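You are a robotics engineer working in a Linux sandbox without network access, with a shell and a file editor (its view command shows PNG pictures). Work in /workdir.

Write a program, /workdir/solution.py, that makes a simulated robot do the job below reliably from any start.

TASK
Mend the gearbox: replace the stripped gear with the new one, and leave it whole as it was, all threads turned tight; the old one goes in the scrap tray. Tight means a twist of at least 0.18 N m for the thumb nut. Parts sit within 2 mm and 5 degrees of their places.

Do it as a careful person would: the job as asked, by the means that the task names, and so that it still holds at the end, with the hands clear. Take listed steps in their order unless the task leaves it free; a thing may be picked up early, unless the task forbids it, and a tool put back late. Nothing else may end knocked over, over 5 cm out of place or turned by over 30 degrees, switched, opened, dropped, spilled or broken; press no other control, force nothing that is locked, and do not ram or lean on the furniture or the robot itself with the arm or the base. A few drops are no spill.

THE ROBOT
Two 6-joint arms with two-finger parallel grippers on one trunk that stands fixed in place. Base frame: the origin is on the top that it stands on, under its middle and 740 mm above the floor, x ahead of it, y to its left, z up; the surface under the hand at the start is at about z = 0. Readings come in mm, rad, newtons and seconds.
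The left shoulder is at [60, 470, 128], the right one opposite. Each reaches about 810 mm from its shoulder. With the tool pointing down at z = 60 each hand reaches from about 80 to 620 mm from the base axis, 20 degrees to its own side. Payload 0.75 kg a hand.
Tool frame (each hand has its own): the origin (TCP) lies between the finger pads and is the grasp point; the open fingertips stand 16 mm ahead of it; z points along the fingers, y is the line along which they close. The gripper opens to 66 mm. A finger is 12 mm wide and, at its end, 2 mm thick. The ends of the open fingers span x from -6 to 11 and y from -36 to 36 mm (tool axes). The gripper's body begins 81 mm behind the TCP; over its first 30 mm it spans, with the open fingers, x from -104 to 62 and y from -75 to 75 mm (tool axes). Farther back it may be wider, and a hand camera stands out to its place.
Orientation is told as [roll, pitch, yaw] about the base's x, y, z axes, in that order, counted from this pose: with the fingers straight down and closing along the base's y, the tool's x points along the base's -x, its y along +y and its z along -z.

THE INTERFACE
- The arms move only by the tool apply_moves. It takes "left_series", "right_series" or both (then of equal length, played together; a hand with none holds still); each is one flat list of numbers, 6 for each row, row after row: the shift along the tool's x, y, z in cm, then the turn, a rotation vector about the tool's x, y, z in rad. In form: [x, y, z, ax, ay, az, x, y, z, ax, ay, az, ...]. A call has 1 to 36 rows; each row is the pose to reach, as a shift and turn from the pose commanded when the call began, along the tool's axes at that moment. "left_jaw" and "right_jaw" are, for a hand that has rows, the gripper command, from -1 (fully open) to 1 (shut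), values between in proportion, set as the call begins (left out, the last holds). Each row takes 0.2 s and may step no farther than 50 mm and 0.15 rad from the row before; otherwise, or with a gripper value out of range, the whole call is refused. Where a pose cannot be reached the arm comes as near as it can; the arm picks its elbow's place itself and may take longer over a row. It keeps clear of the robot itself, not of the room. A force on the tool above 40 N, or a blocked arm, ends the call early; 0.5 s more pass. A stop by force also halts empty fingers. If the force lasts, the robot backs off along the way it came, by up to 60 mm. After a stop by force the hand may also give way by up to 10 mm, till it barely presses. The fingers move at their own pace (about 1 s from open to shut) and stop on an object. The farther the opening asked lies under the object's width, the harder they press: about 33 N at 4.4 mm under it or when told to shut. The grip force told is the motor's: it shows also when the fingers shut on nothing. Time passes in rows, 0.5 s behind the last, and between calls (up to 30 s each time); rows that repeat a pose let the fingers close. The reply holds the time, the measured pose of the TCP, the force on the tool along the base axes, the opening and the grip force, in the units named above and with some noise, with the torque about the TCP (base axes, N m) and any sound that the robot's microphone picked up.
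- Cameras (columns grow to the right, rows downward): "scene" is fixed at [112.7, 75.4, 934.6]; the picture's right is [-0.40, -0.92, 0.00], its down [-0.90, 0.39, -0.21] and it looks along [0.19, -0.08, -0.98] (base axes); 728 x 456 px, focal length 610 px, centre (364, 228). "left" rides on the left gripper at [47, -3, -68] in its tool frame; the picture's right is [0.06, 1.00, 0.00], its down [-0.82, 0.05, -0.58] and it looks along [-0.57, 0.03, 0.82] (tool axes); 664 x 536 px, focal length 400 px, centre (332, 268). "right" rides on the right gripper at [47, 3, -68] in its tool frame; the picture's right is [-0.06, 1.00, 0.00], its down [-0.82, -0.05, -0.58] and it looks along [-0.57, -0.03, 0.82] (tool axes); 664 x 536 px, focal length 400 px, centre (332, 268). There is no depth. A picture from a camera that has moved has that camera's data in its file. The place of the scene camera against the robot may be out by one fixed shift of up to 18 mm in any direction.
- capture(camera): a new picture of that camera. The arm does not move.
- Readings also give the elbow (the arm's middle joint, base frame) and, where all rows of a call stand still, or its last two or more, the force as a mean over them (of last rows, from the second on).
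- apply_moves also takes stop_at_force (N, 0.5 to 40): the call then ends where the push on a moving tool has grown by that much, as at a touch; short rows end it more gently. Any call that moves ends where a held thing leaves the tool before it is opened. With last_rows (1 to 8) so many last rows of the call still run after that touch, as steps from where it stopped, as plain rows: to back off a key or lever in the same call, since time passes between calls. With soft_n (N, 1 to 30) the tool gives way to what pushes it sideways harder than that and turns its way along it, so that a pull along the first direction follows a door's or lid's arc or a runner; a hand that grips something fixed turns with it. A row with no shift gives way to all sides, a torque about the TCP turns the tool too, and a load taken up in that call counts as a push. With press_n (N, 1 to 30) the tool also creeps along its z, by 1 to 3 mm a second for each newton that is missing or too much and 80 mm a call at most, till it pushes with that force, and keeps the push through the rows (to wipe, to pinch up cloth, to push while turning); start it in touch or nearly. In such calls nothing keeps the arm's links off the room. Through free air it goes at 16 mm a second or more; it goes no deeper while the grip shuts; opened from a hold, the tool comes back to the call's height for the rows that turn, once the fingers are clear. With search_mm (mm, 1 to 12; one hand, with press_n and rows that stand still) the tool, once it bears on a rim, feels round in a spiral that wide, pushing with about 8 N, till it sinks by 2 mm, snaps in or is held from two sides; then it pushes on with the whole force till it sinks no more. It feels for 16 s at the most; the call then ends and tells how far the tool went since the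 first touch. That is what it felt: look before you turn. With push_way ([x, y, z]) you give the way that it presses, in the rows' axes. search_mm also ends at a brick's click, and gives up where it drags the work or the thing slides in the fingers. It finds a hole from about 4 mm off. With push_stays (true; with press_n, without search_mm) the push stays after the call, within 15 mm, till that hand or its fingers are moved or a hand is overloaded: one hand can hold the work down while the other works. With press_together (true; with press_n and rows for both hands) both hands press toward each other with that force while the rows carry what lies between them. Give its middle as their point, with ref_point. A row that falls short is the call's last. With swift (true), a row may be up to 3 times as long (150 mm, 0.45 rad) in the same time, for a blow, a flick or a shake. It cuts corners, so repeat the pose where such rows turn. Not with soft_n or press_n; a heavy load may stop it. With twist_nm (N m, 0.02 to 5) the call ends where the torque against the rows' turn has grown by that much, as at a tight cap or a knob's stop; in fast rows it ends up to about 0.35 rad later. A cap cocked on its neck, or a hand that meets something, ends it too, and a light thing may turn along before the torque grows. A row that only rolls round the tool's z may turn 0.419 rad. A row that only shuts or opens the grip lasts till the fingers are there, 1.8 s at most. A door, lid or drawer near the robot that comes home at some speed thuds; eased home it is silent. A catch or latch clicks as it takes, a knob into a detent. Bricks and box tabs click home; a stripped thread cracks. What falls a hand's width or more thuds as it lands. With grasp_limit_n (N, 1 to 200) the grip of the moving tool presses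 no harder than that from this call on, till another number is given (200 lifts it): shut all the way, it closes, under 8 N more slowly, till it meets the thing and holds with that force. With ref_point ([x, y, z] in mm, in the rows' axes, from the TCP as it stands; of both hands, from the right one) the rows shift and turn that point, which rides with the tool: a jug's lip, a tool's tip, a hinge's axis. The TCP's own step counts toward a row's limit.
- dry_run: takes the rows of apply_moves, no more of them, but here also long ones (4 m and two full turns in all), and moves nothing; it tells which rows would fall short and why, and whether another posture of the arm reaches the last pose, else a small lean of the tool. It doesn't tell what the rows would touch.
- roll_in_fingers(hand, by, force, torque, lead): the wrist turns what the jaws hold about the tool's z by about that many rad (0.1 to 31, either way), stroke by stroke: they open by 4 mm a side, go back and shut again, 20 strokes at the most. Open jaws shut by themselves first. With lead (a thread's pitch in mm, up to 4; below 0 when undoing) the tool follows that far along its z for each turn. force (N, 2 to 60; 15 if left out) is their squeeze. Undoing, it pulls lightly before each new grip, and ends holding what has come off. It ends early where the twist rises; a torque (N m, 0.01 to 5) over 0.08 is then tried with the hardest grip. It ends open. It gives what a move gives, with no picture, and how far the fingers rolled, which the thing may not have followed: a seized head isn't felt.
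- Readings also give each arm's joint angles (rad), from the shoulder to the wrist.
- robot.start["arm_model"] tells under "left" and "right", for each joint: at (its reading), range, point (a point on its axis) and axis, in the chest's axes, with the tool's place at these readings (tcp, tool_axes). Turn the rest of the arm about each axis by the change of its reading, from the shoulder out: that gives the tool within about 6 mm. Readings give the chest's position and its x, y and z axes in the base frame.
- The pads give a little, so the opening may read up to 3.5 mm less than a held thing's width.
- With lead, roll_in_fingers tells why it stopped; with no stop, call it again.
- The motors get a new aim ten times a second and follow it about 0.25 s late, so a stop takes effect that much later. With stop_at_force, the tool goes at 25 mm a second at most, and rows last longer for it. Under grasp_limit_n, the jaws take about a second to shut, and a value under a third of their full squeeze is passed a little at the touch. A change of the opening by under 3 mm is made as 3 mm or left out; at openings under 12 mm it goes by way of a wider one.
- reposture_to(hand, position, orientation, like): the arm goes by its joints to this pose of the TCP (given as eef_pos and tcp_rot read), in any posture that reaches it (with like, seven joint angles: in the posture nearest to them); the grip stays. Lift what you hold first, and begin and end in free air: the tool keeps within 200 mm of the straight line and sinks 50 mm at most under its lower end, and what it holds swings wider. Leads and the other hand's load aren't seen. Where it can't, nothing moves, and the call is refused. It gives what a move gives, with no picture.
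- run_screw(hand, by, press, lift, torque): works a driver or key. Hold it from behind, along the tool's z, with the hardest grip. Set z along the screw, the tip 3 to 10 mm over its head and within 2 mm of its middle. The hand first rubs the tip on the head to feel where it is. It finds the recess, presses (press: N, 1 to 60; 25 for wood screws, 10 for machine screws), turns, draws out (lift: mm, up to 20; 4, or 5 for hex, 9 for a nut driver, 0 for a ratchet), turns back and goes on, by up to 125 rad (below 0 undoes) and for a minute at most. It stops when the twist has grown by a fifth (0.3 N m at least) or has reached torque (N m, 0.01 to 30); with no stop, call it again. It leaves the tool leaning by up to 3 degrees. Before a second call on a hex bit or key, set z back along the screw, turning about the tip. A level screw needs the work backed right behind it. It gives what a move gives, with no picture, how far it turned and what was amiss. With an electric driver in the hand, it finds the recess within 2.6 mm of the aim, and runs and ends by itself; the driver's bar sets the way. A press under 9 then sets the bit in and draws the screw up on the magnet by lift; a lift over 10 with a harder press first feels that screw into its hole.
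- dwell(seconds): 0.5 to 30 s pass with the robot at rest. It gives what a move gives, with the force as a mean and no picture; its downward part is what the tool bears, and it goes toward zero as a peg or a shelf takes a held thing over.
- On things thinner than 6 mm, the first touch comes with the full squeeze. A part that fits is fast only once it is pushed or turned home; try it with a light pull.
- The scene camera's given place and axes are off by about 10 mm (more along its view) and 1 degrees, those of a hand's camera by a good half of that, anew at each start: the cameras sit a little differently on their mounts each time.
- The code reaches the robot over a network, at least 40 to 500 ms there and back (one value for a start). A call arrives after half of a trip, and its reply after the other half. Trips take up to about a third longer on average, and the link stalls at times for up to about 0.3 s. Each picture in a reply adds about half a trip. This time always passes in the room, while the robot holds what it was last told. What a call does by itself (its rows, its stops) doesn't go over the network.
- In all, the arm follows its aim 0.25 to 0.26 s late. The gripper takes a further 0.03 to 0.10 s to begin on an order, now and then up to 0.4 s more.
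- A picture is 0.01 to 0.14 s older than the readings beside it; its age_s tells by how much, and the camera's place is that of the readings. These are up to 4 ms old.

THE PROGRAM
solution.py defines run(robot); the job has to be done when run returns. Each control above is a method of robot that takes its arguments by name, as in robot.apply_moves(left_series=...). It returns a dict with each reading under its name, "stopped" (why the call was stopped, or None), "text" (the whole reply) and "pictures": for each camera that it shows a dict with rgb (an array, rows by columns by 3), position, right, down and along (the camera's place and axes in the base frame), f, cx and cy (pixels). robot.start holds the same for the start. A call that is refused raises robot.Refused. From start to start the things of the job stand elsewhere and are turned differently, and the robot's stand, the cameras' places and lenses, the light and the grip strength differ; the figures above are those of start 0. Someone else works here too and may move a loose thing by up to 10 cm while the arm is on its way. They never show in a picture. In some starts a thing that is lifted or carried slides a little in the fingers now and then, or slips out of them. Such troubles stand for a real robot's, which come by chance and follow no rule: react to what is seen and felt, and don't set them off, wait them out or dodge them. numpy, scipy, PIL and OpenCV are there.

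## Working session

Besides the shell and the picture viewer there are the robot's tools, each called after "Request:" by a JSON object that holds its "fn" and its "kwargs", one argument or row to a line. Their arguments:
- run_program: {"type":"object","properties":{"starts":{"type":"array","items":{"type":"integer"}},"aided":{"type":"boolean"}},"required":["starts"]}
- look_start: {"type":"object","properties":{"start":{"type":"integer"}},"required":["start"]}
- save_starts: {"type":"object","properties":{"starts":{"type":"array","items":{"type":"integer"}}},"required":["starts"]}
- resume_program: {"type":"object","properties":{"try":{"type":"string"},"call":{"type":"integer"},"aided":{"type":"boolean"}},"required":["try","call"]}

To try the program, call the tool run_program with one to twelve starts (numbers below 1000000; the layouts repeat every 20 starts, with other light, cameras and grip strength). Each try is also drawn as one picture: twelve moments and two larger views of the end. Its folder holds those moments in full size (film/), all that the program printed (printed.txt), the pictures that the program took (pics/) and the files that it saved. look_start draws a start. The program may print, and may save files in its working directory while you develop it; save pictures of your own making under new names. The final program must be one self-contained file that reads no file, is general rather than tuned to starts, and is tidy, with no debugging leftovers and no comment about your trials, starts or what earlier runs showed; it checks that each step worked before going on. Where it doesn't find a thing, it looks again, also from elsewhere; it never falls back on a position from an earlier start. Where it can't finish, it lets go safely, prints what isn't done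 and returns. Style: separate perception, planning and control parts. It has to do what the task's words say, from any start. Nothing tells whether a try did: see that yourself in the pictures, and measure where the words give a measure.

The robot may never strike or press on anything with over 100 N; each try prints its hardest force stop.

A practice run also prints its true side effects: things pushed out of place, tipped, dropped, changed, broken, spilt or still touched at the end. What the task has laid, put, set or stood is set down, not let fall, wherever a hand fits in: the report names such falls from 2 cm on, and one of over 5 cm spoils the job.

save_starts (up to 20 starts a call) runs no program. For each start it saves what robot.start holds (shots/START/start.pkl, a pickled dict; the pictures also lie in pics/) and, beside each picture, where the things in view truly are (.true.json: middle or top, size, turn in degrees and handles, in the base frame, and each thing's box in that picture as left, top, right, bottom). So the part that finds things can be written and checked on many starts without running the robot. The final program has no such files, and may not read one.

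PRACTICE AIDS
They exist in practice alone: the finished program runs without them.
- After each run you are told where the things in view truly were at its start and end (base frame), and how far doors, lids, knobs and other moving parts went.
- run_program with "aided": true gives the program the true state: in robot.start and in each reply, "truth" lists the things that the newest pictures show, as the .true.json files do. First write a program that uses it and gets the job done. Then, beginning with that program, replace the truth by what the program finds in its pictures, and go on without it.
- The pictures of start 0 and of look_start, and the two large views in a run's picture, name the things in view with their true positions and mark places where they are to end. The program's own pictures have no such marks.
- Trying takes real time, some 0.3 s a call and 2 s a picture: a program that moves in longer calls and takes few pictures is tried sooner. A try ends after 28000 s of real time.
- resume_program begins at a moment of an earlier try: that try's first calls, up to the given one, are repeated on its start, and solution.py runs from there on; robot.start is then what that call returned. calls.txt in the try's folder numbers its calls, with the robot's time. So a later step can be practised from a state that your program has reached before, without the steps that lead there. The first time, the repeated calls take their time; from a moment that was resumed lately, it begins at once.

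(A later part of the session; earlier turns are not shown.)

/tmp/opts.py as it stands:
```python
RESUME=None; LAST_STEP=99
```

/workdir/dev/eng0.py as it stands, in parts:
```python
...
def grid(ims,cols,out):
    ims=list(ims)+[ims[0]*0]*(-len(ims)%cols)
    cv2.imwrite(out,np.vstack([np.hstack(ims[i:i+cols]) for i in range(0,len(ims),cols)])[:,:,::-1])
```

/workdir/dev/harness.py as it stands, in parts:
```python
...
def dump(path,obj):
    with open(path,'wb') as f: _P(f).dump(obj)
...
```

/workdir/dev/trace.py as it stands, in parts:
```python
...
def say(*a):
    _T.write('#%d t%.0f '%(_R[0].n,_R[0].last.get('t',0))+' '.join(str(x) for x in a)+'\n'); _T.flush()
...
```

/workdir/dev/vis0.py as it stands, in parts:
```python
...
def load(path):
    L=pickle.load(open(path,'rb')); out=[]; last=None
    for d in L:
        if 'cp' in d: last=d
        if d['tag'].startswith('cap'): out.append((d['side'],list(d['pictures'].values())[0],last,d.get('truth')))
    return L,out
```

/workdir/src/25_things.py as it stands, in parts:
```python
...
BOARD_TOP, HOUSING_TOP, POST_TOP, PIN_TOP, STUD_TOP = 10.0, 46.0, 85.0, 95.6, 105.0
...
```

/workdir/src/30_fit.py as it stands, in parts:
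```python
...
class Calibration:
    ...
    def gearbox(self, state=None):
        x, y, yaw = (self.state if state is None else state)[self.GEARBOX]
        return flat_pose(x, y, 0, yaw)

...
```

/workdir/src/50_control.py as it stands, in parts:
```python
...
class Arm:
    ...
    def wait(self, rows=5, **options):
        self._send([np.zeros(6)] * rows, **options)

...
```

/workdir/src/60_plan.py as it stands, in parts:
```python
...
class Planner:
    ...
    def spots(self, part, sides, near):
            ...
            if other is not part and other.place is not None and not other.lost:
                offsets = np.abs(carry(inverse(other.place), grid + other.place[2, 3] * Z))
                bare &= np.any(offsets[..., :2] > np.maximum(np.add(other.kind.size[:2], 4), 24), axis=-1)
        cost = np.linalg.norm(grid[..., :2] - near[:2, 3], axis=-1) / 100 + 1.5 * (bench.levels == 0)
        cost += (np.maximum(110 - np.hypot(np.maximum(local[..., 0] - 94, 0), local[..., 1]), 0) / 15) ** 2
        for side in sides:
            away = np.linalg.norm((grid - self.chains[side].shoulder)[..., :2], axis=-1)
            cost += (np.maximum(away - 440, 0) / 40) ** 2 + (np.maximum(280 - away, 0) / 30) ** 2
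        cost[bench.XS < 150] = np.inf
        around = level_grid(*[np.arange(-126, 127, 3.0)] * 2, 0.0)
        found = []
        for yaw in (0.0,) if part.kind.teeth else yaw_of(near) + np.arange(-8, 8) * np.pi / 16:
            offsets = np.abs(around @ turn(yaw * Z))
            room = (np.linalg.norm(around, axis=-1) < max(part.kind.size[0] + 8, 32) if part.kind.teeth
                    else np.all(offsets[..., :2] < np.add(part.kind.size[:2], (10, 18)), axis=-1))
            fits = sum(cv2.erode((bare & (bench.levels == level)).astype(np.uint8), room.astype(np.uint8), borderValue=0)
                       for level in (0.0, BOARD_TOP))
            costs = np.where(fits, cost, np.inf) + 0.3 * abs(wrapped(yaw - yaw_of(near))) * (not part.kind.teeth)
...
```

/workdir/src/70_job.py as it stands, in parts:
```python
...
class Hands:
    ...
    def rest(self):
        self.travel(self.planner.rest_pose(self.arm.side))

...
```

```bash
cd /workdir; cat src/70_job.py
```

```text
# =====================================================================
# The job
# =====================================================================

class Hands:
    """What the hands can do with one part: look for it, pick it up, lay it down, fit it on."""
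    SURVEY = {"right": ((320, -20, 10), (330, -200, 10)), "left": ((320, 60, 10), (300, 270, 10))}
    PECKS = ((0, 0), (0, 0), (0, 0), (1, 0), (-1, 0), (0, 1), (0, -1), (1.3, 1.3), (-1.3, -1.3), (1.3, -1.3), (-1.3, 1.3))

    def __init__(self, robot):
        self.bench = Bench(robot.start)
        self.planner = Planner(self.bench)
        self.arms = {side: Arm(robot, side, self.bench.calibration) for side in SIDES}
        self.seat_known = {side: self.bench.see_fingers(Picture(robot.start["pictures"][side], side), arm.opening)
                           for side, arm in self.arms.items()}
        self.arm = self.arms["left"]

    @property
    def held(self):
        return next((part for part in self.bench.parts if part.grip is not None), None)

    def use(self, side):
        """Make this arm the working one, after the other has gone out of its way."""
        if self.arm.side != side:
            self.rest()
            self.arm = self.arms[side]
        return self.arm

    def rest(self):
        self.travel(self.planner.rest_pose(self.arm.side))

    def rise(self, pace=20):
        """Go straight up until the hand and its load are clear of the gearbox."""
        tool, part = self.arm.tool, self.held
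        height = CLEAR_HEIGHT + hang(tool, part, part and part.grip)
        if tool[2, 3] < height - 6:
            self.arm.move(at_height(tool, height), pace, free=False)
        if not self.arm.in_step:
            self.arm.regain_step()

    def travel(self, target, **options):
        """Go to a pose by a way that is clear of everything on the bench."""
        part = self.held
        height = CLEAR_HEIGHT + hang(target, part, part and part.grip)
        self.rise()
        self.arm.move(at_height(target, max(height, target[2, 3])), 45, rest=2, **options)
        if target[2, 3] < height:
            self.arm.move(target, 25, rest=2)

    def look_from(self, tool):
        self.travel(tool, opening=None if self.held else Arm.FULL_OPENING)
        picture = self.arm.look()
        if not self.seat_known[picture.side] and not self.held:
            self.seat_known[picture.side] = self.bench.see_fingers(picture.uncovered(), self.arm.opening)
        return self.bench.aim_picture(picture)

    def look_at(self, side, point, distance, twist=0.0):
        self.use(side)
        return self.look_from(self.planner.viewpoint(side, np.asarray(point, float), distance, twist))

    def survey(self):
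        """Find the gearbox, calibrate both arms on it, and map the bench."""
        bench, pictures, found = self.bench, [], False
        for side, points in self.SURVEY.items():
            for point in points:
                pictures.append(self.look_at(side, point, 380))
                found |= bench.see_gearbox(pictures[-1]) if found else bench.see_gearbox(pictures[-1], 260, np.pi)
            if not found:
                self.find_gearbox()
                found = True
            end, good = STUDS[SIDES.index(side)], 0
            for share, distance, twist in ((0, 260, 0), (0.5, 200, 1.1), (0.5, 200, -1.1), (0.8, 180, -2.3 * np.sign(end)),
                                           (0, 220, 0.5), (0, 220, -0.5), (0.5, 240, 1.7), (0.5, 240, -1.7)):
                if good < 4:
                    pictures.append(self.look_at(side, carry(bench.gearbox, (share * end, 0, 70)), distance, twist))
                    good += bench.see_gearbox(pictures[-1])
            if good < 3:
                raise Setback(f"the {side} camera does not make out the gearbox")
        bench.map_ground(pictures)
        for part in (bench.new, bench.tray):
            bench.find_lying(pictures, part, 450)

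    def search_points(self, middle):
        """Points to look at: where a thing was, round about there, and then the whole bench."""
        middle = np.r_[middle[:2], BOARD_TOP]
        near = [(middle, 300, 0.0), (middle, 300, 1.5), (middle, 300, -1.5)]
        near += [(middle + 110 * way, 330, 0.0) for way in (Y, -X, -Y, X)]
        return near + [(np.array([x, y, BOARD_TOP]), 380, 0.0) for y in (350, 180, 30, -30, -180, -350) for x in (220, 380)]

    def find_gearbox(self):
        for point, distance, twist in self.search_points(self.bench.gearbox[:3, 3]):
            side = self.arm.side if self.held else self.planner.nearest_side(point)
            if self.bench.see_gearbox(self.look_at(side, point, distance, twist), 300, np.pi):
                return
        raise Setback("the gearbox is not to be seen")

    def find(self, part):
        """Look for a lost part until it is seen."""
        for point, distance, twist in self.search_points(part.place[:3, 3]):
            picture = self.look_at(self.planner.nearest_side(point), point, distance, twist)
            if self.bench.find_lying([picture], part, np.linalg.norm(point[:2] - part.place[:2, 3]) + 200):
                return
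        raise Setback(f"the {part.name} is not to be seen")

    def sight_gearbox(self, needed=True):
        """Measure the gearbox, and what is held, from where the hand is."""
        picture, part = self.arm.look(), self.held
        if part and not self.bench.see_held(picture, part) and needed:
            raise Setback(f"the {part.name} cannot be made out in the fingers")
        before = self.bench.gearbox
        if not self.bench.see_gearbox(picture) and needed:
            self.find_gearbox()
            raise Setback("the gearbox was not where it had been")
        if np.abs(change_between(before, self.bench.gearbox) * (1, 1, 1, 100, 100, 100)).max() > 10:
            raise Setback("the gearbox has been moved")
        return picture

    def sight_part(self, part, sigma):
        """Measure a part that is to be picked up; search the picture if it is not where it was."""
        if part.seated:
            self.sight_gearbox()
            return
        picture, before = self.arm.look(), part.place
        if not (sigma < 5 and self.bench.see_lying(picture, part, sigma)) and not self.bench.find_lying([picture], part, 140):
            part.lost = True
            raise Setback(f"the {part.name} is not where it was")
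        if np.linalg.norm(part.place[:3, 3] - before[:3, 3]) > 5 * sigma:
            raise Setback(f"the {part.name} has been moved")

    def close_in(self, part, grip, tool):
        """Bring the open fingers round a part, looking on the way down."""
        def grasp_pose(height):
            where = self.bench.pose_of(part)
            return shifted(holding(part, where, grip, tool), height * (where[:3, 2] if height < 50 else Z))

        self.bench.calibration.gearbox_moved(1.0)
        self.travel(grasp_pose(60 if part.seated else 100), opening=part.kind.width + 20)
        self.sight_part(part, 6)
        self.arm.move(grasp_pose(28), 20, rest=2)
        self.sight_part(part, 2.5)
        self.arm.move(grasp_pose(0), 8)
        self.arm.settle(grasp_pose(0))
        if self.arm.miss(grasp_pose(0)) > 3:
            raise Setback(f"the fingers did not get round the {part.name}")

    def pick_up(self, part, side, grip):
        arm = self.use(side)
        self.close_in(part, grip, self.planner.tool_at_part(side, part, grip)[1])
        if part.seated and part.kind is NUT:
            self.unscrew(part)
        else:
            arm.grasp(part.kind.width)
        where = self.nut_pose if part.seated and part.kind is NUT else self.bench.pose_of(part)
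        part.grip = inverse(arm.tool) @ where
        part.grip[1, 3] = 0
        was_seated, part.seated, part.place = part.seated, False, None
        self.rise(5 if was_seated else 15)
        self.bench.calibration.gearbox_moved(1.5 * was_seated)
        if not self.bench.see_held(arm.look(), part):
            raise Setback(f"the {part.name} cannot be made out in the fingers")

    def let_go(self, part):
        """Open the fingers and note where the part then is."""
        part.place, part.grip = self.arm.tool @ part.grip, None
        self.arm.release(part.kind.width + 16)

    def lower_onto(self, part, where, tool):
        """Lower the held part from just above until it rests at where, let it go and draw back."""
        arm = self.arm
        target = holding(part, where, part.grip, tool)
        for depth in (3, 6, 9):
            arm.move(shifted(target, -depth * Z), 4, free=False)
            height = arm.tool[2, 3] - target[2, 3]
            if height > 1.8 - depth:
                break
        if height > 4.5:
            raise Setback(f"something is in the way under the {part.name}")
        self.let_go(part)
        arm.move(shifted(arm.tool, 45 * Z), 15, rest=2)
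        if not self.bench.see_lying(arm.look(), part, 2.5):
            part.lost = True
            raise Setback(f"the {part.name} is not where it was laid")

    def lay_aside(self, part, next_side):
        spot, tool = self.planner.choose_spot(self.arm.side, part, self.arm.tool @ part.grip, next_side)
        self.travel(shifted(tool, 25 * Z))
        self.bench.see_held(self.arm.look(), part)
        try:
            self.lower_onto(part, spot, tool)
        except Setback:
            self.bench.block(spot)
            raise

    def lay_in_tray(self, part):
        bench, side, tray = self.bench, self.arm.side, self.bench.tray
        sideways = 0.42 if side == "left" else -0.42
        picture = self.look_from(self.planner.viewpoint(side, tray.place[:3, 3], 270, ray=(-0.25, sideways, 0.87)))
        bench.find_lying([picture], tray, 140)
        tool = self.planner.tool_at_tray(side, part, part.grip)[1]
        self.travel(shifted(tool, 45 * Z))
        picture = self.arm.look()
        bench.see_held(picture, part)
        if not bench.see_lying(picture, tray, 3):
            tray.lost = True
            raise Setback("the scrap tray is not where it was")
        floor = flat_pose(*tray.place[:2, 3], tray.place[2, 3] + TRAY_FLOOR)
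        self.arm.move(shifted(holding(part, floor, part.grip, tool), 12 * Z), 12)
        self.lower_onto(part, floor, tool)

    def fit_on(self, part):
        """Thread the held part onto its pin or studs and lower it as far as it goes by itself."""
        bench, arm = self.bench, self.arm
        entry = STUD_TOP if part.kind in (BAR, NUT) else PIN_TOP
        bottom = part.seat[2, 3] + THREAD_LENGTH * (part.kind is NUT)
        cost, tool = self.planner.tool_at_seat(arm.side, part, part.grip)
        if not cost < self.planner.TOO_HARD:
            raise Setback(f"the {part.name} sits too askew in the fingers")

        def over(height, offset=(0, 0)):
            return holding(part, bench.gearbox @ shifted(at_height(part.seat, height), (*offset, 0)), part.grip, tool)

        def highest():
            ends = np.outer((-1, 1), X) * (STUDS[1] if part.kind is BAR else 0)
            return carry(arm.tool @ part.grip, ends)[:, 2].max()

        bench.calibration.gearbox_moved(1.0)
        self.travel(over(CLEAR_HEIGHT))
        self.sight_gearbox()
        for offset in self.PECKS:
            arm.move(over(entry + 4, offset), 8)
            arm.settle(over(entry + 4, offset), 1.0)
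            self.sight_gearbox()
            arm.settle(over(entry + 4, offset), 0.5)
            arm.move(over(entry - 6, offset), 2, free=False)
            bench.calibration.gearbox_moved(0.5)
            self.sight_gearbox(needed=False)
            if highest() < entry - 3:
                break
            arm.move(shifted(arm.tool, 6 * Z), 4, free=False)
        else:
            raise Setback(f"the {part.name} does not go on")
        arm.move(over(bottom - 2.5), 4, free=False)
        self.let_go(part)
        part.seated = True
        bench.calibration.gearbox_moved(1.0)
        if part.kind is not NUT:
            self.check_seat(part)
        part.place = None

    def check_seat(self, part):
        """Draw back from a part that has been fitted, and see that it sits."""
        bench = self.bench
        self.arm.move(shifted(self.arm.tool, 40 * Z), 15, rest=2)
        picture = self.sight_gearbox(needed=False)
        where = bench.fit_part(picture, part, bench.pose_of(part), (1, 1, 3, 0.02, 0.02, 0.01))
        if where is None or bench.off_seat(part, where) > 2.5:
            part.seated, part.lost = False, True
            raise Setback(f"the {part.name} does not sit in its place")

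    # Threads. The wrist turns the nut in strokes, and between them the open fingers go back and are centred anew.

    STROKE = 2.9

    def regrip(self, nut, angle):
        """Take the nut on its stud with the wrist at this angle; tell how high it stands over its seat."""
        bench, arm, grip = self.bench, self.arm, grip_for(NUT, 0)
        if abs(angle - arm.roll_angle) > 0.1:
            arm.roll(angle - arm.roll_angle)
        arm.wait(1)
        bench.calibration.gearbox_moved(1.0)
        picture = self.sight_gearbox(needed=False)
        seat = bench.pose_of(nut)
        height = np.clip(arm.tool[2, 3] - grip[2, 3] - seat[2, 3], 0, THREAD_LENGTH)
        where = bench.fit_part(picture, nut, shifted(seat, height * Z), (1.5, 1.5, 2.5, 0.01, 0.01, 0.01))
        if where is None:
            raise Setback(f"the {nut.name} cannot be made out on its stud")
        self.nut_pose = pose(where[:3, 3], seat[:3, :3])
        arm.settle(holding(nut, self.nut_pose, grip, arm.tool))
        arm.grasp(NUT.width)
        return where[2, 3] - seat[2, 3]

    def unscrew(self, nut):
        """Turn the nut until it is well off its thread; the fingers end shut on it."""
        spare = 0
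        for _ in range(16):
            spare += self.regrip(nut, self.STROKE) > THREAD_LENGTH - 1.3
            self.arm.roll(-2 * self.STROKE)
            if spare == 2:
                self.nut_pose = at_height(self.nut_pose, nut.seat[2, 3] + THREAD_LENGTH)
                return
            self.arm.release(NUT.width + 11)
        raise Setback(f"the {nut.name} does not come loose")

    def screw_down(self, nut):
        """Turn a nut that stands on its stud down to its seat, and tighten it."""
        arm, heights = self.arm, []
        for _ in range(16):
            heights.append(self.regrip(nut, -self.STROKE))
            if len(heights) > 3 and heights[-1] > max(heights[-4] - 1.0, 1.0):
                break
            seated = not arm.roll(2 * self.STROKE, advance=1.5 * THREAD_PITCH, twist_nm=0.12)
            arm.release(NUT.width + 11)
            if (seated and heights[-1] < 2.0) or heights[-1] < 0:
                if self.tighten(nut) > 0.2:
                    return
        raise Setback(f"the {nut.name} does not turn tight")

    def tighten(self, nut):
        """Turn the seated nut on in small steps; tell the twist that it took, less the wrist's own friction."""
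        arm = self.arm

        def twist_after_step():
            arm.roll(0.05)
            return arm.twist

        arm.roll(-self.STROKE - arm.roll_angle)
        friction = np.mean([twist_after_step() for _ in range(6)][1:])
        height = self.regrip(nut, arm.roll_angle)
        twists, best = [0.0] * 3, 0.0
        while best < 0.27 and len(twists) < 33:
            twists.append(twist_after_step() - friction)
            best = max(best, np.mean(twists[-3:]))
        arm.release(NUT.width + 16)
        return best if height < 1.0 else 0.0


class Job(Hands):
    """The steps in their order. Each is tried again from whatever state a setback has left."""

    def recover(self):
        """Get the working hand into free air, and note what has become of its load."""
        arm, part = self.arm, self.held
        if part and not arm.holds(part.kind.width):
            part.place, part.grip, part.lost = arm.tool @ part.grip, None, True
        if not self.held:
            arm.load = None
            arm.wait(3, opening=max(arm.opening + 12, 36))
        self.rise(8)
        self.bench.calibration.gearbox_moved(3.0)

    def persist(self, step, *arguments, tries=7):
        for attempt in range(tries):
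            try:
                if attempt:
                    self.recover()
                return step(*arguments)
            except Setback as setback:
                print(f"Setback: {setback}.")
                last = setback
        raise last

    def fetch(self, part, tool_at_goal=None):
        """Get a part into the hand that can take it to its goal, by way of a spot that both reach if need be."""
        if part.grip is not None:
            self.lay_aside(part, self.arm.side)
        for _ in range(3):
            if part.lost:
                self.find(part)
            side, grip, next_side, direct = self.planner.choose_grasp(part, tool_at_goal)
            self.pick_up(part, side, grip)
            if direct:
                return
            self.lay_aside(part, next_side)
        raise Setback(f"the {part.name} cannot be passed on")

    def take_out(self, part):
        if part.lost:
            self.find(part)
        if part.grip is None and (part.seated or self.bench.over_gearbox(part.place, part.kind.size[1])):
            self.fetch(part)
        if part.grip is not None:
            self.lay_aside(part, self.arm.side)

    def scrap(self, part):
        if self.bench.tray.lost:
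            if part.grip is not None:
                self.lay_aside(part, self.arm.side)
            self.find(self.bench.tray)
        self.fetch(part, self.planner.tool_at_tray)
        self.lay_in_tray(part)

    def put_in(self, part):
        if not part.seated:
            self.fetch(part, self.planner.tool_at_seat)
            self.fit_on(part)
        elif part.kind is NUT:
            side, grip, _, _ = self.planner.choose_grasp(part)
            self.use(side)
            self.close_in(part, grip, self.planner.tool_at_part(side, part, grip)[1])
        if part.kind is NUT:
            self.screw_down(part)

    def steps(self):
        bench = self.bench
        yield "look the bench over", self.survey, ()
        for part in (*bench.nuts, bench.bar, bench.red, bench.blue):
            yield f"take the {part.name} off", self.take_out, (part,)
        yield "put the stripped gear in the scrap tray", self.scrap, (bench.old,)
        for part in (bench.new, bench.blue, bench.red, bench.bar, *bench.nuts):
            yield f"fit the {part.name}", self.put_in, (part,)

    def run(self):
        steps = list(self.steps())
        for done, (_, step, arguments) in enumerate(steps):
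            try:
                self.persist(step, *arguments)
            except Setback:
                print("Not done: " + "; ".join(name for name, _, _ in steps[done:]) + ".")
                break
        self.rest()


def run(robot):
    Job(robot).run()
```

```bash
cd /workdir; cat dev/harness.py dev/trace.py dev/b.sh dev/build.py dev/lib.py dev/t4.py dev/col.py; nproc; free -g
```

```text
# ---------------------------------------------------------------- dev harness
import pickle, sys, os, time
np.set_printoptions(precision=2, suppress=True, linewidth=170)
exec(open('/workdir/dev/overlay.py').read())
class Spy:
    """counts calls, logs replies"""
    def __init__(s, robot, n=0):
        s._r=robot; s.start=robot.start; s.Refused=robot.Refused; s.n=n; s.log=open('replies.txt','w'); s.truth=robot.start.get('truth'); s.last=robot.start
    def __getattr__(s, name):
        f=getattr(s._r,name)
        def call(**kw):
            s.n+=1
            short={k:(v if not k.endswith('series') else '%d rows last %s'%(len(v)//6,v[-6:])) for k,v in kw.items()}
            s.log.write('#%d %s %s\n'%(s.n,name,short))
            try: r=f(**kw)
            except Exception as e:
                s.log.write('REFUSED %s\n'%e); s.n-=REFUSED_UNCOUNTED; raise
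            if name!='capture':
                s.last=r if 'left_eef_pos' in r else s.last
                side=kw.get('hand') or ('left' if 'left_series' in kw else 'right')
                other='right_' if side=='left' else 'left_'
                s.log.write('   '+' | '.join(l for l in r['text'].split('\n') if not l.startswith((other,'chest',side+'_elbow')) and 'joints allow' not in l).replace(side+'_','')+'\n')
            s.log.flush()
            if r.get('truth'): s.truth=r['truth']
            return r
        return call
REFUSED_UNCOUNTED=0
def truth_of(robot,name): return [t for t in robot.truth if t['name']==name]
def extra(reply):
    return [l for l in reply['text'].split('\n') if not l.startswith(('left_','right_','chest','t:')) and 'joints allow' not in l]
class _P(pickle.Pickler):
    def persistent_id(s,o):
        if isinstance(o,Spy): return 'robot'
        if isinstance(o,type) and globals().get(o.__name__) is o and o.__module__==Arm.__module__: return 'G'+o.__name__
        if callable(o) and getattr(o,'__module__',None)==Arm.__module__ and globals().get(getattr(o,'__name__',''),None) is o: return 'G'+o.__name__
def dump(path,obj):
    with open(path,'wb') as f: _P(f).dump(obj)
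def undump(path,robot=None):
    class U(pickle.Unpickler):
        def persistent_load(s,k): return robot if k=='robot' else globals()[k[1:]]
    return U(open(path,'rb')).load()
def checkpoint(robot,obj,label=''):
    dump('ck_%d.pkl'%robot.n,obj); print('CK',robot.n,label)

# ---------------------------------------------------------------- dev tracing (writes trace.txt; stdout stays short)
import traceback
_T=open('trace.txt','w'); _R=[None]
def say(*a):
    _T.write('#%d t%.0f '%(_R[0].n,_R[0].last.get('t',0))+' '.join(str(x) for x in a)+'\n'); _T.flush()
def _short(x):
    if isinstance(x,Part): return x.name
    if isinstance(x,np.ndarray) and x.shape==(4,4): return str(x[:3,3].round(1))
    if isinstance(x,(float,np.floating)): return '%.2f'%x
    if isinstance(x,(str,bool,int,np.bool_)) or x is None: return str(x)
    return ''
def _wrap(cls,name,before=False,after=True):
    f=getattr(cls,name)
    def g(s,*a,**k):
        if before: say('>',name,*map(_short,a))
        try: r=f(s,*a,**k)
        except Setback as e:
            if not getattr(e,'said',0): say('!!',name,e); e.said=1
            raise
        if after: say(' ',name,*map(_short,a),'=',*(map(_short,r) if isinstance(r,tuple) else [_short(r)]),*_LAST); _LAST.clear()
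        return r
    setattr(cls,name,g)
_LAST=[]
def _fitwrap(name):
    f=globals()[name]
    def g(p,shapes,expected,doubt,*a):
        n=len(_LAST); fit=f(p,shapes,expected,doubt,*a); d=change_between(expected,fit.seen); del _LAST[n:]
        _LAST.append('[%.2f n%d c%.0f d(%.1f %.1f %.1f|%.1f %.1f)]'%(fit.share,fit.count,fit.cost,*d[:3],*np.degrees(d[3:5]))); return fit
    globals()[name]=g
_fitwrap('fit_shapes'); _fitwrap('fit_thing')
for _n in ('see_gearbox','fit_part','find_lying','see_fingers'): _wrap(Bench,_n)
for _n in ('pick_up','lay_aside','lay_in_tray','fit_on','unscrew','screw_down','find','find_gearbox','recover','let_go'): _wrap(Job if _n=='recover' else Hands,_n,True,False)
for _n in ('regrip','tighten'): _wrap(Hands,_n)
for _n in ('choose_grasp','choose_spot'): _wrap(Planner,_n)
_look=Arm.look
def _look2(a):
    p=_look(a); job=_JOB[0]; n=a.robot.n
    dump('p_%03d.pkl'%n,dict(middle=p.middle,f=p.focal,camera=p.camera,tool=a.tool,opening=a.opening,box=job.bench.gearbox,side=a.side,joints=a.joints,truth=a.robot.truth,png=_PN[0],cal=a.calibration,parts=[(q.name,q.seated,q.place,q.grip,q.lost) for q in job.bench.parts]))
    cv2.imwrite('i_%03d.jpg'%n,p.rgb[...,::-1],[cv2.IMWRITE_JPEG_QUALITY,97])
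    return p
Arm.look=_look2; _PN=[0]; _JOB=[None]
_settle=Arm.settle
def _settle2(a,t,*r,**k):
    n=a.robot.n; _settle(a,t,*r,**k); say('  settle',a.robot.n-n,'%.2f'%a.miss(t),'stretch %.0f'%a.chain.stretch(t))
Arm.settle=_settle2
_persist=Job.persist
def _persist2(job,step,*a,**k):
    job.at=[i for i,(n,s,g) in enumerate(job.steps()) if s==step and g==a][0]; job.arm.wait(1)
    dump('ck_%d.pkl'%_R[0].n,job); say('== STEP',job.at,step.__name__,*map(_short,a),'CK')
    return _persist(job,step,*a,**k)
Job.persist=_persist2
def _report(job):
    for side in SIDES:
        try: job.look_at(side,job.bench.gearbox[:3,3],330)
        except Exception as e: print('report',e)
    job.rest()
def run(robot):
    t0=time.time()
    if RESUME:
        robot=_R[0]=Spy(robot,RESUME[1]); job=_JOB[0]=undump('/workdir/runs/%s/ck_%d.pkl'%RESUME,robot); first=job.at
    else:
        robot=_R[0]=Spy(robot); job=_JOB[0]=Job(robot); first=0
    try:
        for name,step,a in list(job.steps())[first:LAST_STEP+1]:
            try: job.persist(step,*a)
            except Setback: print('Not done:',name); break
        job.rest()
    except Exception: print(traceback.format_exc()[-700:])
    print('real %.0f s'%(time.time()-t0))
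#!/bin/sh
# dev/b.sh [folder call [last step]] : traced build
if [ -n "$1" ] && [ "$1" != - ]; then R="('$1',$2)"; else R=None; fi
echo "RESUME=$R; LAST_STEP=${3:-99}" > /tmp/opts.py
python3 /workdir/dev/build.py /tmp/opts.py /workdir/dev/trace.py
import sys,glob
parts=sorted(glob.glob('/workdir/src/*.py'))
if len(sys.argv)>1: parts+=['/workdir/dev/harness.py']+sys.argv[1:]
open('/workdir/solution.py','w').write(''.join(open(p).read() for p in parts))
compile(open('/workdir/solution.py').read(),'solution.py','exec')
"""dev: load src/*.py into one namespace"""
import glob, sys
import numpy as np
np.set_printoptions(precision=2, suppress=True, linewidth=160)
for _f in sorted(glob.glob('/workdir/src/*.py')):
    exec(compile(open(_f).read(), _f, 'exec'))
exec(open('/workdir/dev/overlay.py').read())
exec(open('/workdir/dev/harness.py').read())
def load_pic(path):
    d=undump(path); p=Picture.__new__(Picture); p.rgb=d['rgb']; p.focal=d['f']; p.middle=d['middle']; p.camera=d['camera']
    p.tones=cv2.GaussianBlur(np.sqrt(p.rgb.astype(np.float32)/255),(0,0),0.7); p.open=np.ones(p.rgb.shape[:2],np.uint8)
    p.cover_fingers(inverse(d['tool'])@d['camera'],d['opening']); p.d=d; return p
exec(open('/workdir/dev/col.py').read().split("if __name__")[0])
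import time
for s in (104,109,115,119):
    cal,P,T,d=survey(s); st=d['start']; b=Bench(st); b.calibration=cal
    for p in P: p.side,p.joints=p.l['side'],p.l['joints']
    b.map_ground(P); t=time.time(); print(s,[b.find_lying(P,q,450) for q in (b.new,b.tray)],b.new.place[:3,3],b.tray.place[:3,3],'%.1fs'%(time.time()-t)); pl=Planner(b)
    def step(q,goal=None):
        t=time.time(); side,grip,nxt,direct=pl.choose_grasp(q,goal); c,tool=pl.tool_at_part(side,q,grip); o='  %s %s lean %.2f cost %.1f'%(q.name,side,tilt_of(tool@pose(axes=TOOL_DOWN)),c)
        near=b.pose_of(q); q.seated=False; q.grip=grip; q.place=None
        if goal is None or not direct:
            spot,tool=pl.choose_spot(side,q,near,nxt); q.place=tool@grip; o+=' -> %s yaw %.0f'%(spot[:3,3],np.degrees(yaw_of(spot)))
        else: o+=' goal cost %.1f'%goal(side,q,grip)[0]; q.seated=q is not b.old
        q.grip=None; print(o,'%.1fs'%(time.time()-t))
        if not direct: step(q,goal)
    for q in (*b.nuts,b.bar,b.red,b.blue): step(q)
    step(b.old,pl.tool_at_tray)
    for q in (b.new,b.blue,b.red,b.bar,*b.nuts): step(q,pl.tool_at_seat)
exec(open('/workdir/dev/lib.py').read())
def survey(s,run='026'):
    d=undump('runs/%s_start%d/log.pkl'%(run,s)); cal=d['cal']; out=[]
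    for l in d['log']:
        p=load_pic('runs/%s_start%d/p_%03d.pkl'%(run,s,l['n'])); p.camera=cal.camera(l['side'],l['joints']); p.l=l; out.append(p)
    T={}
    for p in out: T.update({t['name']:t for t in p.d['truth']})
    return cal,out,T,d
def ring(r0,r1,z,c=(0,0)):
    g=np.mgrid[-r1:r1:2.,-r1:r1:2.].reshape(2,-1).T; r=np.linalg.norm(g,axis=1); g=g[(r>=r0)&(r<=r1)]; return np.c_[g+c,np.full(len(g),z)]
if __name__=='__main__':
  from collections import defaultdict
  S=defaultdict(list)
  WH=HOUSING+[Placed(BAR,flat_pose(0,0,85))]+[Placed(NUT,flat_pose(x,0,93)) for x in (-94,94)]+[Placed(GEAR,flat_pose(x,0,z),shown=False) for x,z in ((-39,47),(0,55),(39,63))]+[Rod(x,0,9,46,85) for x in (-94,94)]
  for s in (104,109,115,119):
    cal,P,T,_=survey(s); B=cal.gearbox(); b=T['bridge bar']; toB=inverse(flat_pose(*b['centre'][:2],0,np.radians(b['yaw'])))
    loc=lambda n,k='centre':carry(toB,T[n][k])
    smp={'red':ring(13,26,69,(39,0)),'blue':ring(13,26,61),'strip':ring(13,26,53,(-39,0)),'nut':np.vstack([ring(5,10,107,(x,0)) for x in (-94,94)]),
         'housing':np.vstack([ring(0,12,46,(x,y)) for x in (-85,85) for y in (-32,32)]),'bar':np.vstack([ring(0,10,93,(x,0)) for x in (-65,-20,20,65)]),
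         'white':ring(14,22,loc('new gear')[2]-4,loc('new gear')[:2]),'tray':ring(20,32,14,loc('scrap tray')[:2]),'table':ring(0,30,0,carry(toB,(T['repair board']['centre'][0]-190,0,0))[:2])}
    for p in P:
        L=np.log(cv2.GaussianBlur(p.rgb.astype(np.float32),(0,0),1)+4); a=L[...,0]-L[...,1]; bb=L[...,2]-L[...,1]
        g=(a<-.12)&(bb<-.03)&(a>-.7)&(bb>-.45)&(p.open>0)&(L[...,1]>np.log(35)); ref=np.median(L[g],axis=0); S['ref'].append([[ref[0]-ref[1],ref[2]-ref[1],ref[1]]])
        f=np.dstack([a-(ref[0]-ref[1]),bb-(ref[2]-ref[1]),L.max(2)-ref[1]]); S['green'].append(f[g][::200])
        seen=inverse(p.camera)@B; eye=inverse(seen)[:3,3]
        for k,pts in smp.items():
            ok=p.shows(carry(seen,pts))&~np.any([w.hides(eye,pts+[0,0,.5]) for w in WH],axis=0); u=p.pixels(carry(seen,pts[ok])).round().astype(int); S[k].append(f[u[:,1],u[:,0]])
  for k,v in S.items(): v=np.vstack(v); print('%8s'%k,len(v),*[np.percentile(v[:,i],[2,10,50,90,98]) for i in range(3)])
2
               total        used        free      shared  buff/cache   available
Mem:               3           0           3           0           0           3
Swap:              0           0           0
```

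View /workdir/start0/pics/000_scene.png

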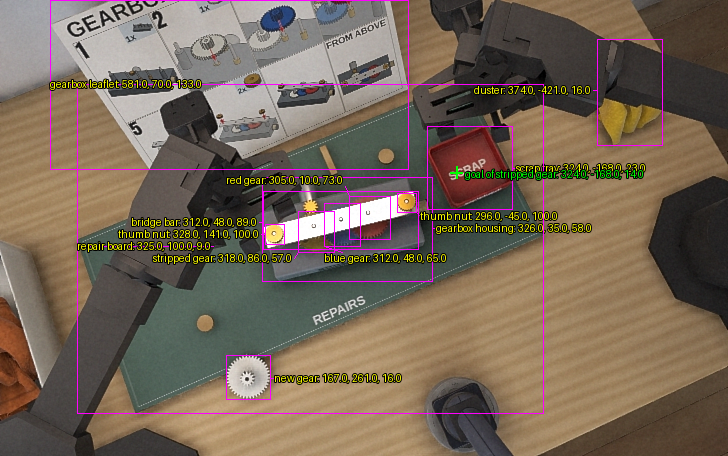

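```bash
cd /workdir; python3 - <<'E'
import json,glob
names=set()
for s in range(20):
    T={}
    for f in glob.glob('shots/%d/pics/*.true.json'%s):
        d=json.load(open(f)); d=d if isinstance(d,list) else d.get('things',d)
        for t in d: T[t['name']]=t
    o=[]
    for n,t in T.items():
        if n in('gearbox leaflet','repair board') or not any(k in n for k in('gear','nut','bar')):
            c=t.get('centre') or t.get('top'); o.append('%s(%d,%d y%d)'%(n.split()[-1],c[0],c[1],t.get('yaw',0)))
    print(s,' '.join(o))
    if s==0: print({n:t['size'] for n,t in T.items()})
E
```

```text
0 scrap(324,-168 y-90) tray(324,-168 y-90) board(325,100 y-90) leaflet(581,70 y-89) duster(374,-421 y0)Traceback (most recent call last):
  File "<stdin>", line 13, in <module>
KeyError: 'size'
```

```bash
cd /workdir; python3 - <<'E'
import json,glob
names=set()
for s in range(20):
    T={}
    for f in glob.glob('shots/%d/pics/*.true.json'%s):
        d=json.load(open(f)); d=d if isinstance(d,list) else d.get('things',d)
        for t in d: T[t['name']]=t
    o=[]
    for n,t in T.items():
        if n in('gearbox leaflet','repair board','gearbox housing','new gear') or not any(k in n for k in('gear','nut','bar','goal')):
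            c=t.get('centre') or t.get('top'); o.append('%s(%d,%d y%d)'%(n.split()[-1],c[0],c[1],t.get('yaw',0)))
    print(s,' '.join(o))
    if s==0: print({n:t.get('size') for n,t in T.items()})
E
```

```text
0 housing(326,35 y-100) gear(167,261 y-119) scrap(324,-168 y-90) tray(324,-168 y-90) board(325,100 y-90) leaflet(581,70 y-89) duster(374,-421 y0)
{'gearbox housing': [246.0, 137.0, 95.0], 'new gear': [60.0, 60.0, 20.0], 'blue gear': [60.0, 60.0, 20.0], 'red gear': [60.0, 60.0, 20.0], 'bridge bar': [216.0, 30.0, 8.0], 'thumb nut': [25.0, 25.0, 14.0], 'stripped gear': [60.0, 60.0, 20.0], 'scrap': [94.0, 94.0], 'scrap tray': [100.0, 100.0, 26.0], 'repair board': [660.0, 280.0, 18.0], 'gearbox leaflet': [420.0, 193.0, 265.0], 'duster': None}
1 housing(319,55 y-81) gear(339,263 y-61) scrap(368,-200 y-88) tray(368,-200 y-88) board(360,68 y-88) leaflet(647,22 y-83) duster(425,-471 y0)
2 housing(324,82 y-96) gear(309,336 y76) scrap(325,-168 y-90) board(325,100 y-90) tray(325,-168 y-90) leaflet(590,150 y-89) t-shirt(350,613 y0) duster(374,-421 y0)
3 housing(342,49 y-95) gear(215,221 y95) scrap(375,-218 y-90) board(375,50 y-90) tray(375,-218 y-90) leaflet(658,15 y-87)
4 housing(381,-17 y-102) gear(353,188 y133) scrap(385,-257 y-89) tray(385,-257 y-89) board(380,11 y-89) leaflet(656,24 y-90) duster(424,-521 y0)
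5 housing(276,66 y-104) gear(280,346 y-111) scrap(304,-200 y-91) tray(304,-200 y-91) board(311,68 y-91) leaflet(586,58 y-93) duster(375,-471 y0)
6 housing(349,84 y-86) gear(285,345 y165) scrap(312,-187 y-91) tray(312,-187 y-91) board(319,80 y-91) leaflet(594,132 y-94) box(705,268 y-91) t-shirt(350,613 y0) box(705,156 y-88) tub(340,622 y180)
7 housing(330,64 y-86) gear(287,315 y165) scrap(308,-218 y-93) tray(308,-218 y-93) board(320,50 y-93) leaflet(602,104 y-90) duster(375,-421 y0)
8 housing(403,30 y-83) gear(326,271 y-166) scrap(374,-221 y-91) tray(374,-221 y-91) board(379,47 y-91) leaflet(640,49 y-89) duster(424,-471 y0)
9 housing(324,-116 y-115) gear(286,163 y17) scrap(329,-344 y-89) t-shirt(350,463 y0) tub(340,472 y-180) tray(329,-344 y-89) duster(375,-571 y0) board(325,-76 y-89)
10 housing(377,51 y-101) gear(326,323 y136) scrap(384,-190 y-88) board(373,78 y-88) tray(384,-190 y-88) leaflet(648,77 y-91) duster(424,-471 y0) t-shirt(400,563 y0)
11 housing(264,-33 y-92) gear(170,210 y129) scrap(312,-228 y-92) tray(312,-228 y-92) board(320,40 y-92) leaflet(591,96 y-90) duster(375,-471 y0)
12 housing(324,47 y-84) gear(313,368 y-75) scrap(384,-170 y-87) tray(384,-170 y-87) board(371,97 y-87) leaflet(639,118 y-90) duster(425,-421 y0) t-shirt(400,613 y0)
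13 housing(303,25 y-91) gear(284,361 y14) scrap(331,-174 y-87) board(316,94 y-87) tray(331,-174 y-87) leaflet(606,87 y-93) duster(374,-421 y0)
14 housing(334,0 y-77) gear(348,266 y136) scrap(373,-234 y-89) tray(373,-234 y-89) board(368,34 y-89) leaflet(643,41 y-85) duster(424,-521 y0)
15 housing(395,-9 y-117) gear(336,261 y65) scrap(369,-223 y-89) tray(369,-223 y-89) board(365,45 y-89) leaflet(655,61 y-87) duster(424,-471 y0)
16 housing(380,24 y-80) gear(339,280 y79) scrap(384,-208 y-88) board(375,59 y-88) tray(384,-208 y-88) leaflet(643,36 y-91) duster(424,-471 y0)
17 housing(351,30 y-108) gear(225,221 y151) scrap(377,-195 y-87) board(361,73 y-87) tray(377,-195 y-87) leaflet(651,5 y-85) duster(425,-471 y0)
18 housing(320,-91 y-99) gear(255,206 y-28) scrap(332,-291 y-89) board(328,-23 y-89) tray(332,-291 y-89) leaflet(601,-87 y-92) duster(374,-571 y0)
19 housing(379,74 y-91) gear(304,260 y-88) scrap(381,-196 y-88) tray(381,-196 y-88) board(371,72 y-88) leaflet(646,91 y-89) duster(425,-421 y0)
```

```bash
cd /workdir; python3 - <<'E'
import re
p='src/60_plan.py'; s=open(p).read()
s=s.replace("""        cost[bench.XS < 150] = np.inf
""","""        ahead = grid[..., 0] - bench.gearbox[0, 3]
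        cost += (np.maximum(ahead - 20, 0) / 35) ** 2 + (np.maximum(190 - grid[..., 0], 0) / 25) ** 2
        bare &= (bench.levels == BOARD_TOP) | (ahead < -60)
""")
open(p,'w').write(s)
E
python3 dev/t4.py
```

```text
< truncated: earlier output is in /tmp/bash_jobs.1000/ad6241fe36b8/stdout >
 0.00 cost 0.0 -> [331.  90.  10.] yaw 0 1.0s
  new gear left lean 0.00 cost 0.0 -> [331.  90.  10.] yaw 0 1.0s
  new gear left lean 0.00 cost 0.0 -> [331.  90.  10.] yaw 0 1.0s
  new gear left lean 0.00 cost 0.0 -> [331.  90.  10.] yaw 0 1.0s
  new gear left lean 0.00 cost 0.0 -> [331.  90.  10.] yaw 0 1.0s
  new gear left lean 0.00 cost 0.0 -> [331.  90.  10.] yaw 0 1.0s
  new gear left lean 0.00 cost 0.0 -> [331.  90.  10.] yaw 0 1.0s
  new gear left lean 0.00 cost 0.0 -> [331.  90.  10.] yaw 0 1.0s
  new gear left lean 0.00 cost 0.0 -> [331.  90.  10.] yaw 0 1.0s
  new gear left lean 0.00 cost 0.0 -> [331.  90.  10.] yaw 0 1.0s
  new gear left lean 0.00 cost 0.0 -> [331.  90.  10.] yaw 0 1.0s
  new gear left lean 0.00 cost 0.0 -> [331.  90.  10.] yaw 0 1.0s
  new gear left lean 0.00 cost 0.0 -> [331.  90.  10.] yaw 0 1.0s
  new gear left lean 0.00 cost 0.0 -> [331.  90.  10.] yaw 0 1.0s
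  new gear left lean 0.00 cost 0.0 -> [331.  90.  10.] yaw 0 0.9s
  new gear left lean 0.00 cost 0.0 -> [331.  90.  10.] yaw 0 0.8s
  new gear left lean 0.00 cost 0.0 -> [331.  90.  10.] yaw 0 0.8s
  new gear left lean 0.00 cost 0.0 -> [331.  90.  10.] yaw 0 0.9s
  new gear left lean 0.00 cost 0.0 -> [331.  90.  10.] yaw 0 1.0s
  new gear left lean 0.00 cost 0.0 -> [331.  90.  10.] yaw 0 0.9s
  new gear left lean 0.00 cost 0.0 -> [331.  90.  10.] yaw 0 0.9s
  new gear left lean 0.00 cost 0.0 -> [331.  90.  10.] yaw 0 1.0s
  new gear left lean 0.00 cost 0.0 -> [331.  90.  10.] yaw 0 1.0s
  new gear left lean 0.00 cost 0.0 -> [331.  90.  10.] yaw 0 1.0s
  new gear left lean 0.00 cost 0.0 -> [331.  90.  10.] yaw 0 1.0s
  new gear left lean 0.00 cost 0.0 -> [331.  90.  10.] yaw 0 1.2s
  new gear left lean 0.00 cost 0.0 -> [331.  90.  10.] yaw 0 1.2s
  new gear left lean 0.00 cost 0.0 -> [331.  90.  10.] yaw 0 1.2s
  new gear left lean 0.00 cost 0.0 -> [331.  90.  10.] yaw 0 1.2s
  new gear left lean 0.00 cost 0.0 -> [331.  90.  10.] yaw 0 1.1s
  new gear left lean 0.00 cost 0.0 -> [331.  90.  10.] yaw 0 1.1s
  new gear left lean 0.00 cost 0.0 -> [331.  90.  10.] yaw 0 1.1s
  new gear left lean 0.00 cost 0.0 -> [331.  90.  10.] yaw 0 0.9s
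  new gear left lean 0.00 cost 0.0 -> [331.  90.  10.] yaw 0 1.0s
  new gear left lean 0.00 cost 0.0 -> [331.  90.  10.] yaw 0 1.0s
  new gear left lean 0.00 cost 0.0 -> [331.  90.  10.] yaw 0 0.9s
  new gear left lean 0.00 cost 0.0 -> [331.  90.  10.] yaw 0 0.8s
  new gear left lean 0.00 cost 0.0 -> [331.  90.  10.] yaw 0 0.7s
  new gear left lean 0.00 cost 0.0 -> [331.  90.  10.] yaw 0 0.9s
  new gear left lean 0.00 cost 0.0 -> [331.  90.  10.] yaw 0 0.9s
  new gear left lean 0.00 cost 0.0 -> [331.  90.  10.] yaw 0 0.9s
  new gear left lean 0.00 cost 0.0 -> [331.  90.  10.] yaw 0 0.9s
  new gear left lean 0.00 cost 0.0 -> [331.  90.  10.] yaw 0 0.8s
  new gear left lean 0.00 cost 0.0 -> [331.  90.  10.] yaw 0 0.8s
  new gear left lean 0.00 cost 0.0 -> [331.  90.  10.] yaw 0 0.7s
  new gear left lean 0.00 cost 0.0 -> [331.  90.  10.] yaw 0 0.7s
  new gear left lean 0.00 cost 0.0 -> [331.  90.  10.] yaw 0 0.6s
  new gear left lean 0.00 cost 0.0 -> [331.  90.  10.] yaw 0 0.9s
  new gear left lean 0.00 cost 0.0 -> [331.  90.  10.] yaw 0 0.7s
  new gear left lean 0.00 cost 0.0 -> [331.  90.  10.] yaw 0 0.9s
  new gear left lean 0.00 cost 0.0 -> [331.  90.  10.] yaw 0 0.7s
  new gear left lean 0.00 cost 0.0 -> [331.  90.  10.] yaw 0 0.6s
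  new gear left lean 0.00 cost 0.0 -> [331.  90.  10.] yaw 0 0.6s
  new gear left lean 0.00 cost 0.0 -> [331.  90.  10.] yaw 0 0.6s
  new gear left lean 0.00 cost 0.0 -> [331.  90.  10.] yaw 0 0.6s
  new gear left lean 0.00 cost 0.0 -> [331.  90.  10.] yaw 0 0.6s
  new gear left lean 0.00 cost 0.0 -> [331.  90.  10.] yaw 0 0.7s
  new gear left lean 0.00 cost 0.0 -> [331.  90.  10.] yaw 0 0.7s
  new gear left lean 0.00 cost 0.0 -> [331.  90.  10.] yaw 0 0.6s
  new gear left lean 0.00 cost 0.0 -> [331.  90.  10.] yaw 0 0.6s
  new gear left lean 0.00 cost 0.0 -> [331.  90.  10.] yaw 0
Still running in the background as job /tmp/bash_jobs.1000/ad6241fe36b8 (pid 3734).
```

```bash
kill -- -$(cat /tmp/bash_jobs.1000/ad6241fe36b8/pid); cd /workdir; head -32 /tmp/bash_jobs.1000/ad6241fe36b8/stdout; python3 - <<'E'
p='dev/trace.py'; s=open(p).read()
s=s.replace("""            except Setback: print('Not done:',name); break
        job.rest()""","""            except Setback: print('Not done:',name); break
        else:
            if LAST_STEP<99: job.at=LAST_STEP+1; job.arm.wait(1); dump('ck_%d.pkl'%robot.n,job); say('== END CK')
        job.rest()""")
open(p,'w').write(s)
E
dev/b.sh - 0 0
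```

```text
104 [True, True] [348.7  185.62  15.81] [ 383.12 -256.25    9.58] 3.8s
  left nut left lean 0.00 cost 0.1 -> [277. 102.  10.] yaw 0 0.6s
  right nut right lean 0.00 cost 0.0 -> [ 295. -192.   10.] yaw 0 0.5s
  bar right lean 0.15 cost 1.3 -> [199. -51.   0.] yaw -90 0.3s
  red gear right lean 0.00 cost 0.7 -> [ 289. -258.   10.] yaw 0 0.6s
  blue gear right lean 0.15 cost 1.8 -> [ 196. -204.    0.] yaw 0 0.6s
  stripped gear left lean 0.15 cost 0.3 -> [139.  69.   0.] yaw 0 1.4s
  stripped gear right lean 0.15 cost 0.1 goal cost 0.0 1.8s
  new gear left lean 0.09 cost 0.0 goal cost 0.3 0.8s
  blue gear right lean 0.15 cost 0.0 goal cost 1.8 0.8s
  red gear right lean 0.00 cost 0.0 goal cost 0.7 0.8s
  bar right lean 0.15 cost 0.0 goal cost 1.3 0.2s
  left nut left lean 0.00 cost 0.0 goal cost 0.1 0.3s
  right nut right lean 0.00 cost 0.1 goal cost 0.0 0.3s
109 [True, True] [281.85 162.94   5.6 ] [ 330.18 -334.96   13.15] 3.2s
  left nut right lean 0.00 cost 5.2 -> [235. -15.  10.] yaw 0 0.4s
  right nut right lean 0.00 cost 0.0 -> [ 244. -285.   10.] yaw 0 0.4s
  bar right lean 0.00 cost 0.0 -> [ 142. -201.    0.] yaw -92 0.2s
  red gear right lean 0.00 cost 0.0 -> [ 424. -279.   10.] yaw 0 0.4s
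  blue gear right lean 0.00 cost 0.0 -> [256.  45.  10.] yaw 0 0.4s
  stripped gear right lean 0.00 cost 0.0 goal cost 0.0 0.7s
  new gear left lean 0.08 cost 0.0 -> [331.  90.  10.] yaw 0 0.9s
  new gear left lean 0.00 cost 0.0 -> [331.  90.  10.] yaw 0 1.1s
  new gear left lean 0.00 cost 0.0 -> [331.  90.  10.] yaw 0 1.2s
  new gear left lean 0.00 cost 0.0 -> [331.  90.  10.] yaw 0 1.2s
  new gear left lean 0.00 cost 0.0 -> [331.  90.  10.] yaw 0 1.2s
  new gear left lean 0.00 cost 0.0 -> [331.  90.  10.] yaw 0 1.4s
  new gear left lean 0.00 cost 0.0 -> [331.  90.  10.] yaw 0 1.2s
  new gear left lean 0.00 cost 0.0 -> [331.  90.  10.] yaw 0 1.2s
  new gear left lean 0.00 cost 0.0 -> [331.  90.  10.] yaw 0 1.3s
  new gear left lean 0.00 cost 0.0 -> [331.  90.  10.] yaw 0 1.4s
  new gear left lean 0.00 cost 0.0 -> [331.  90.  10.] yaw 0 1.4s
```

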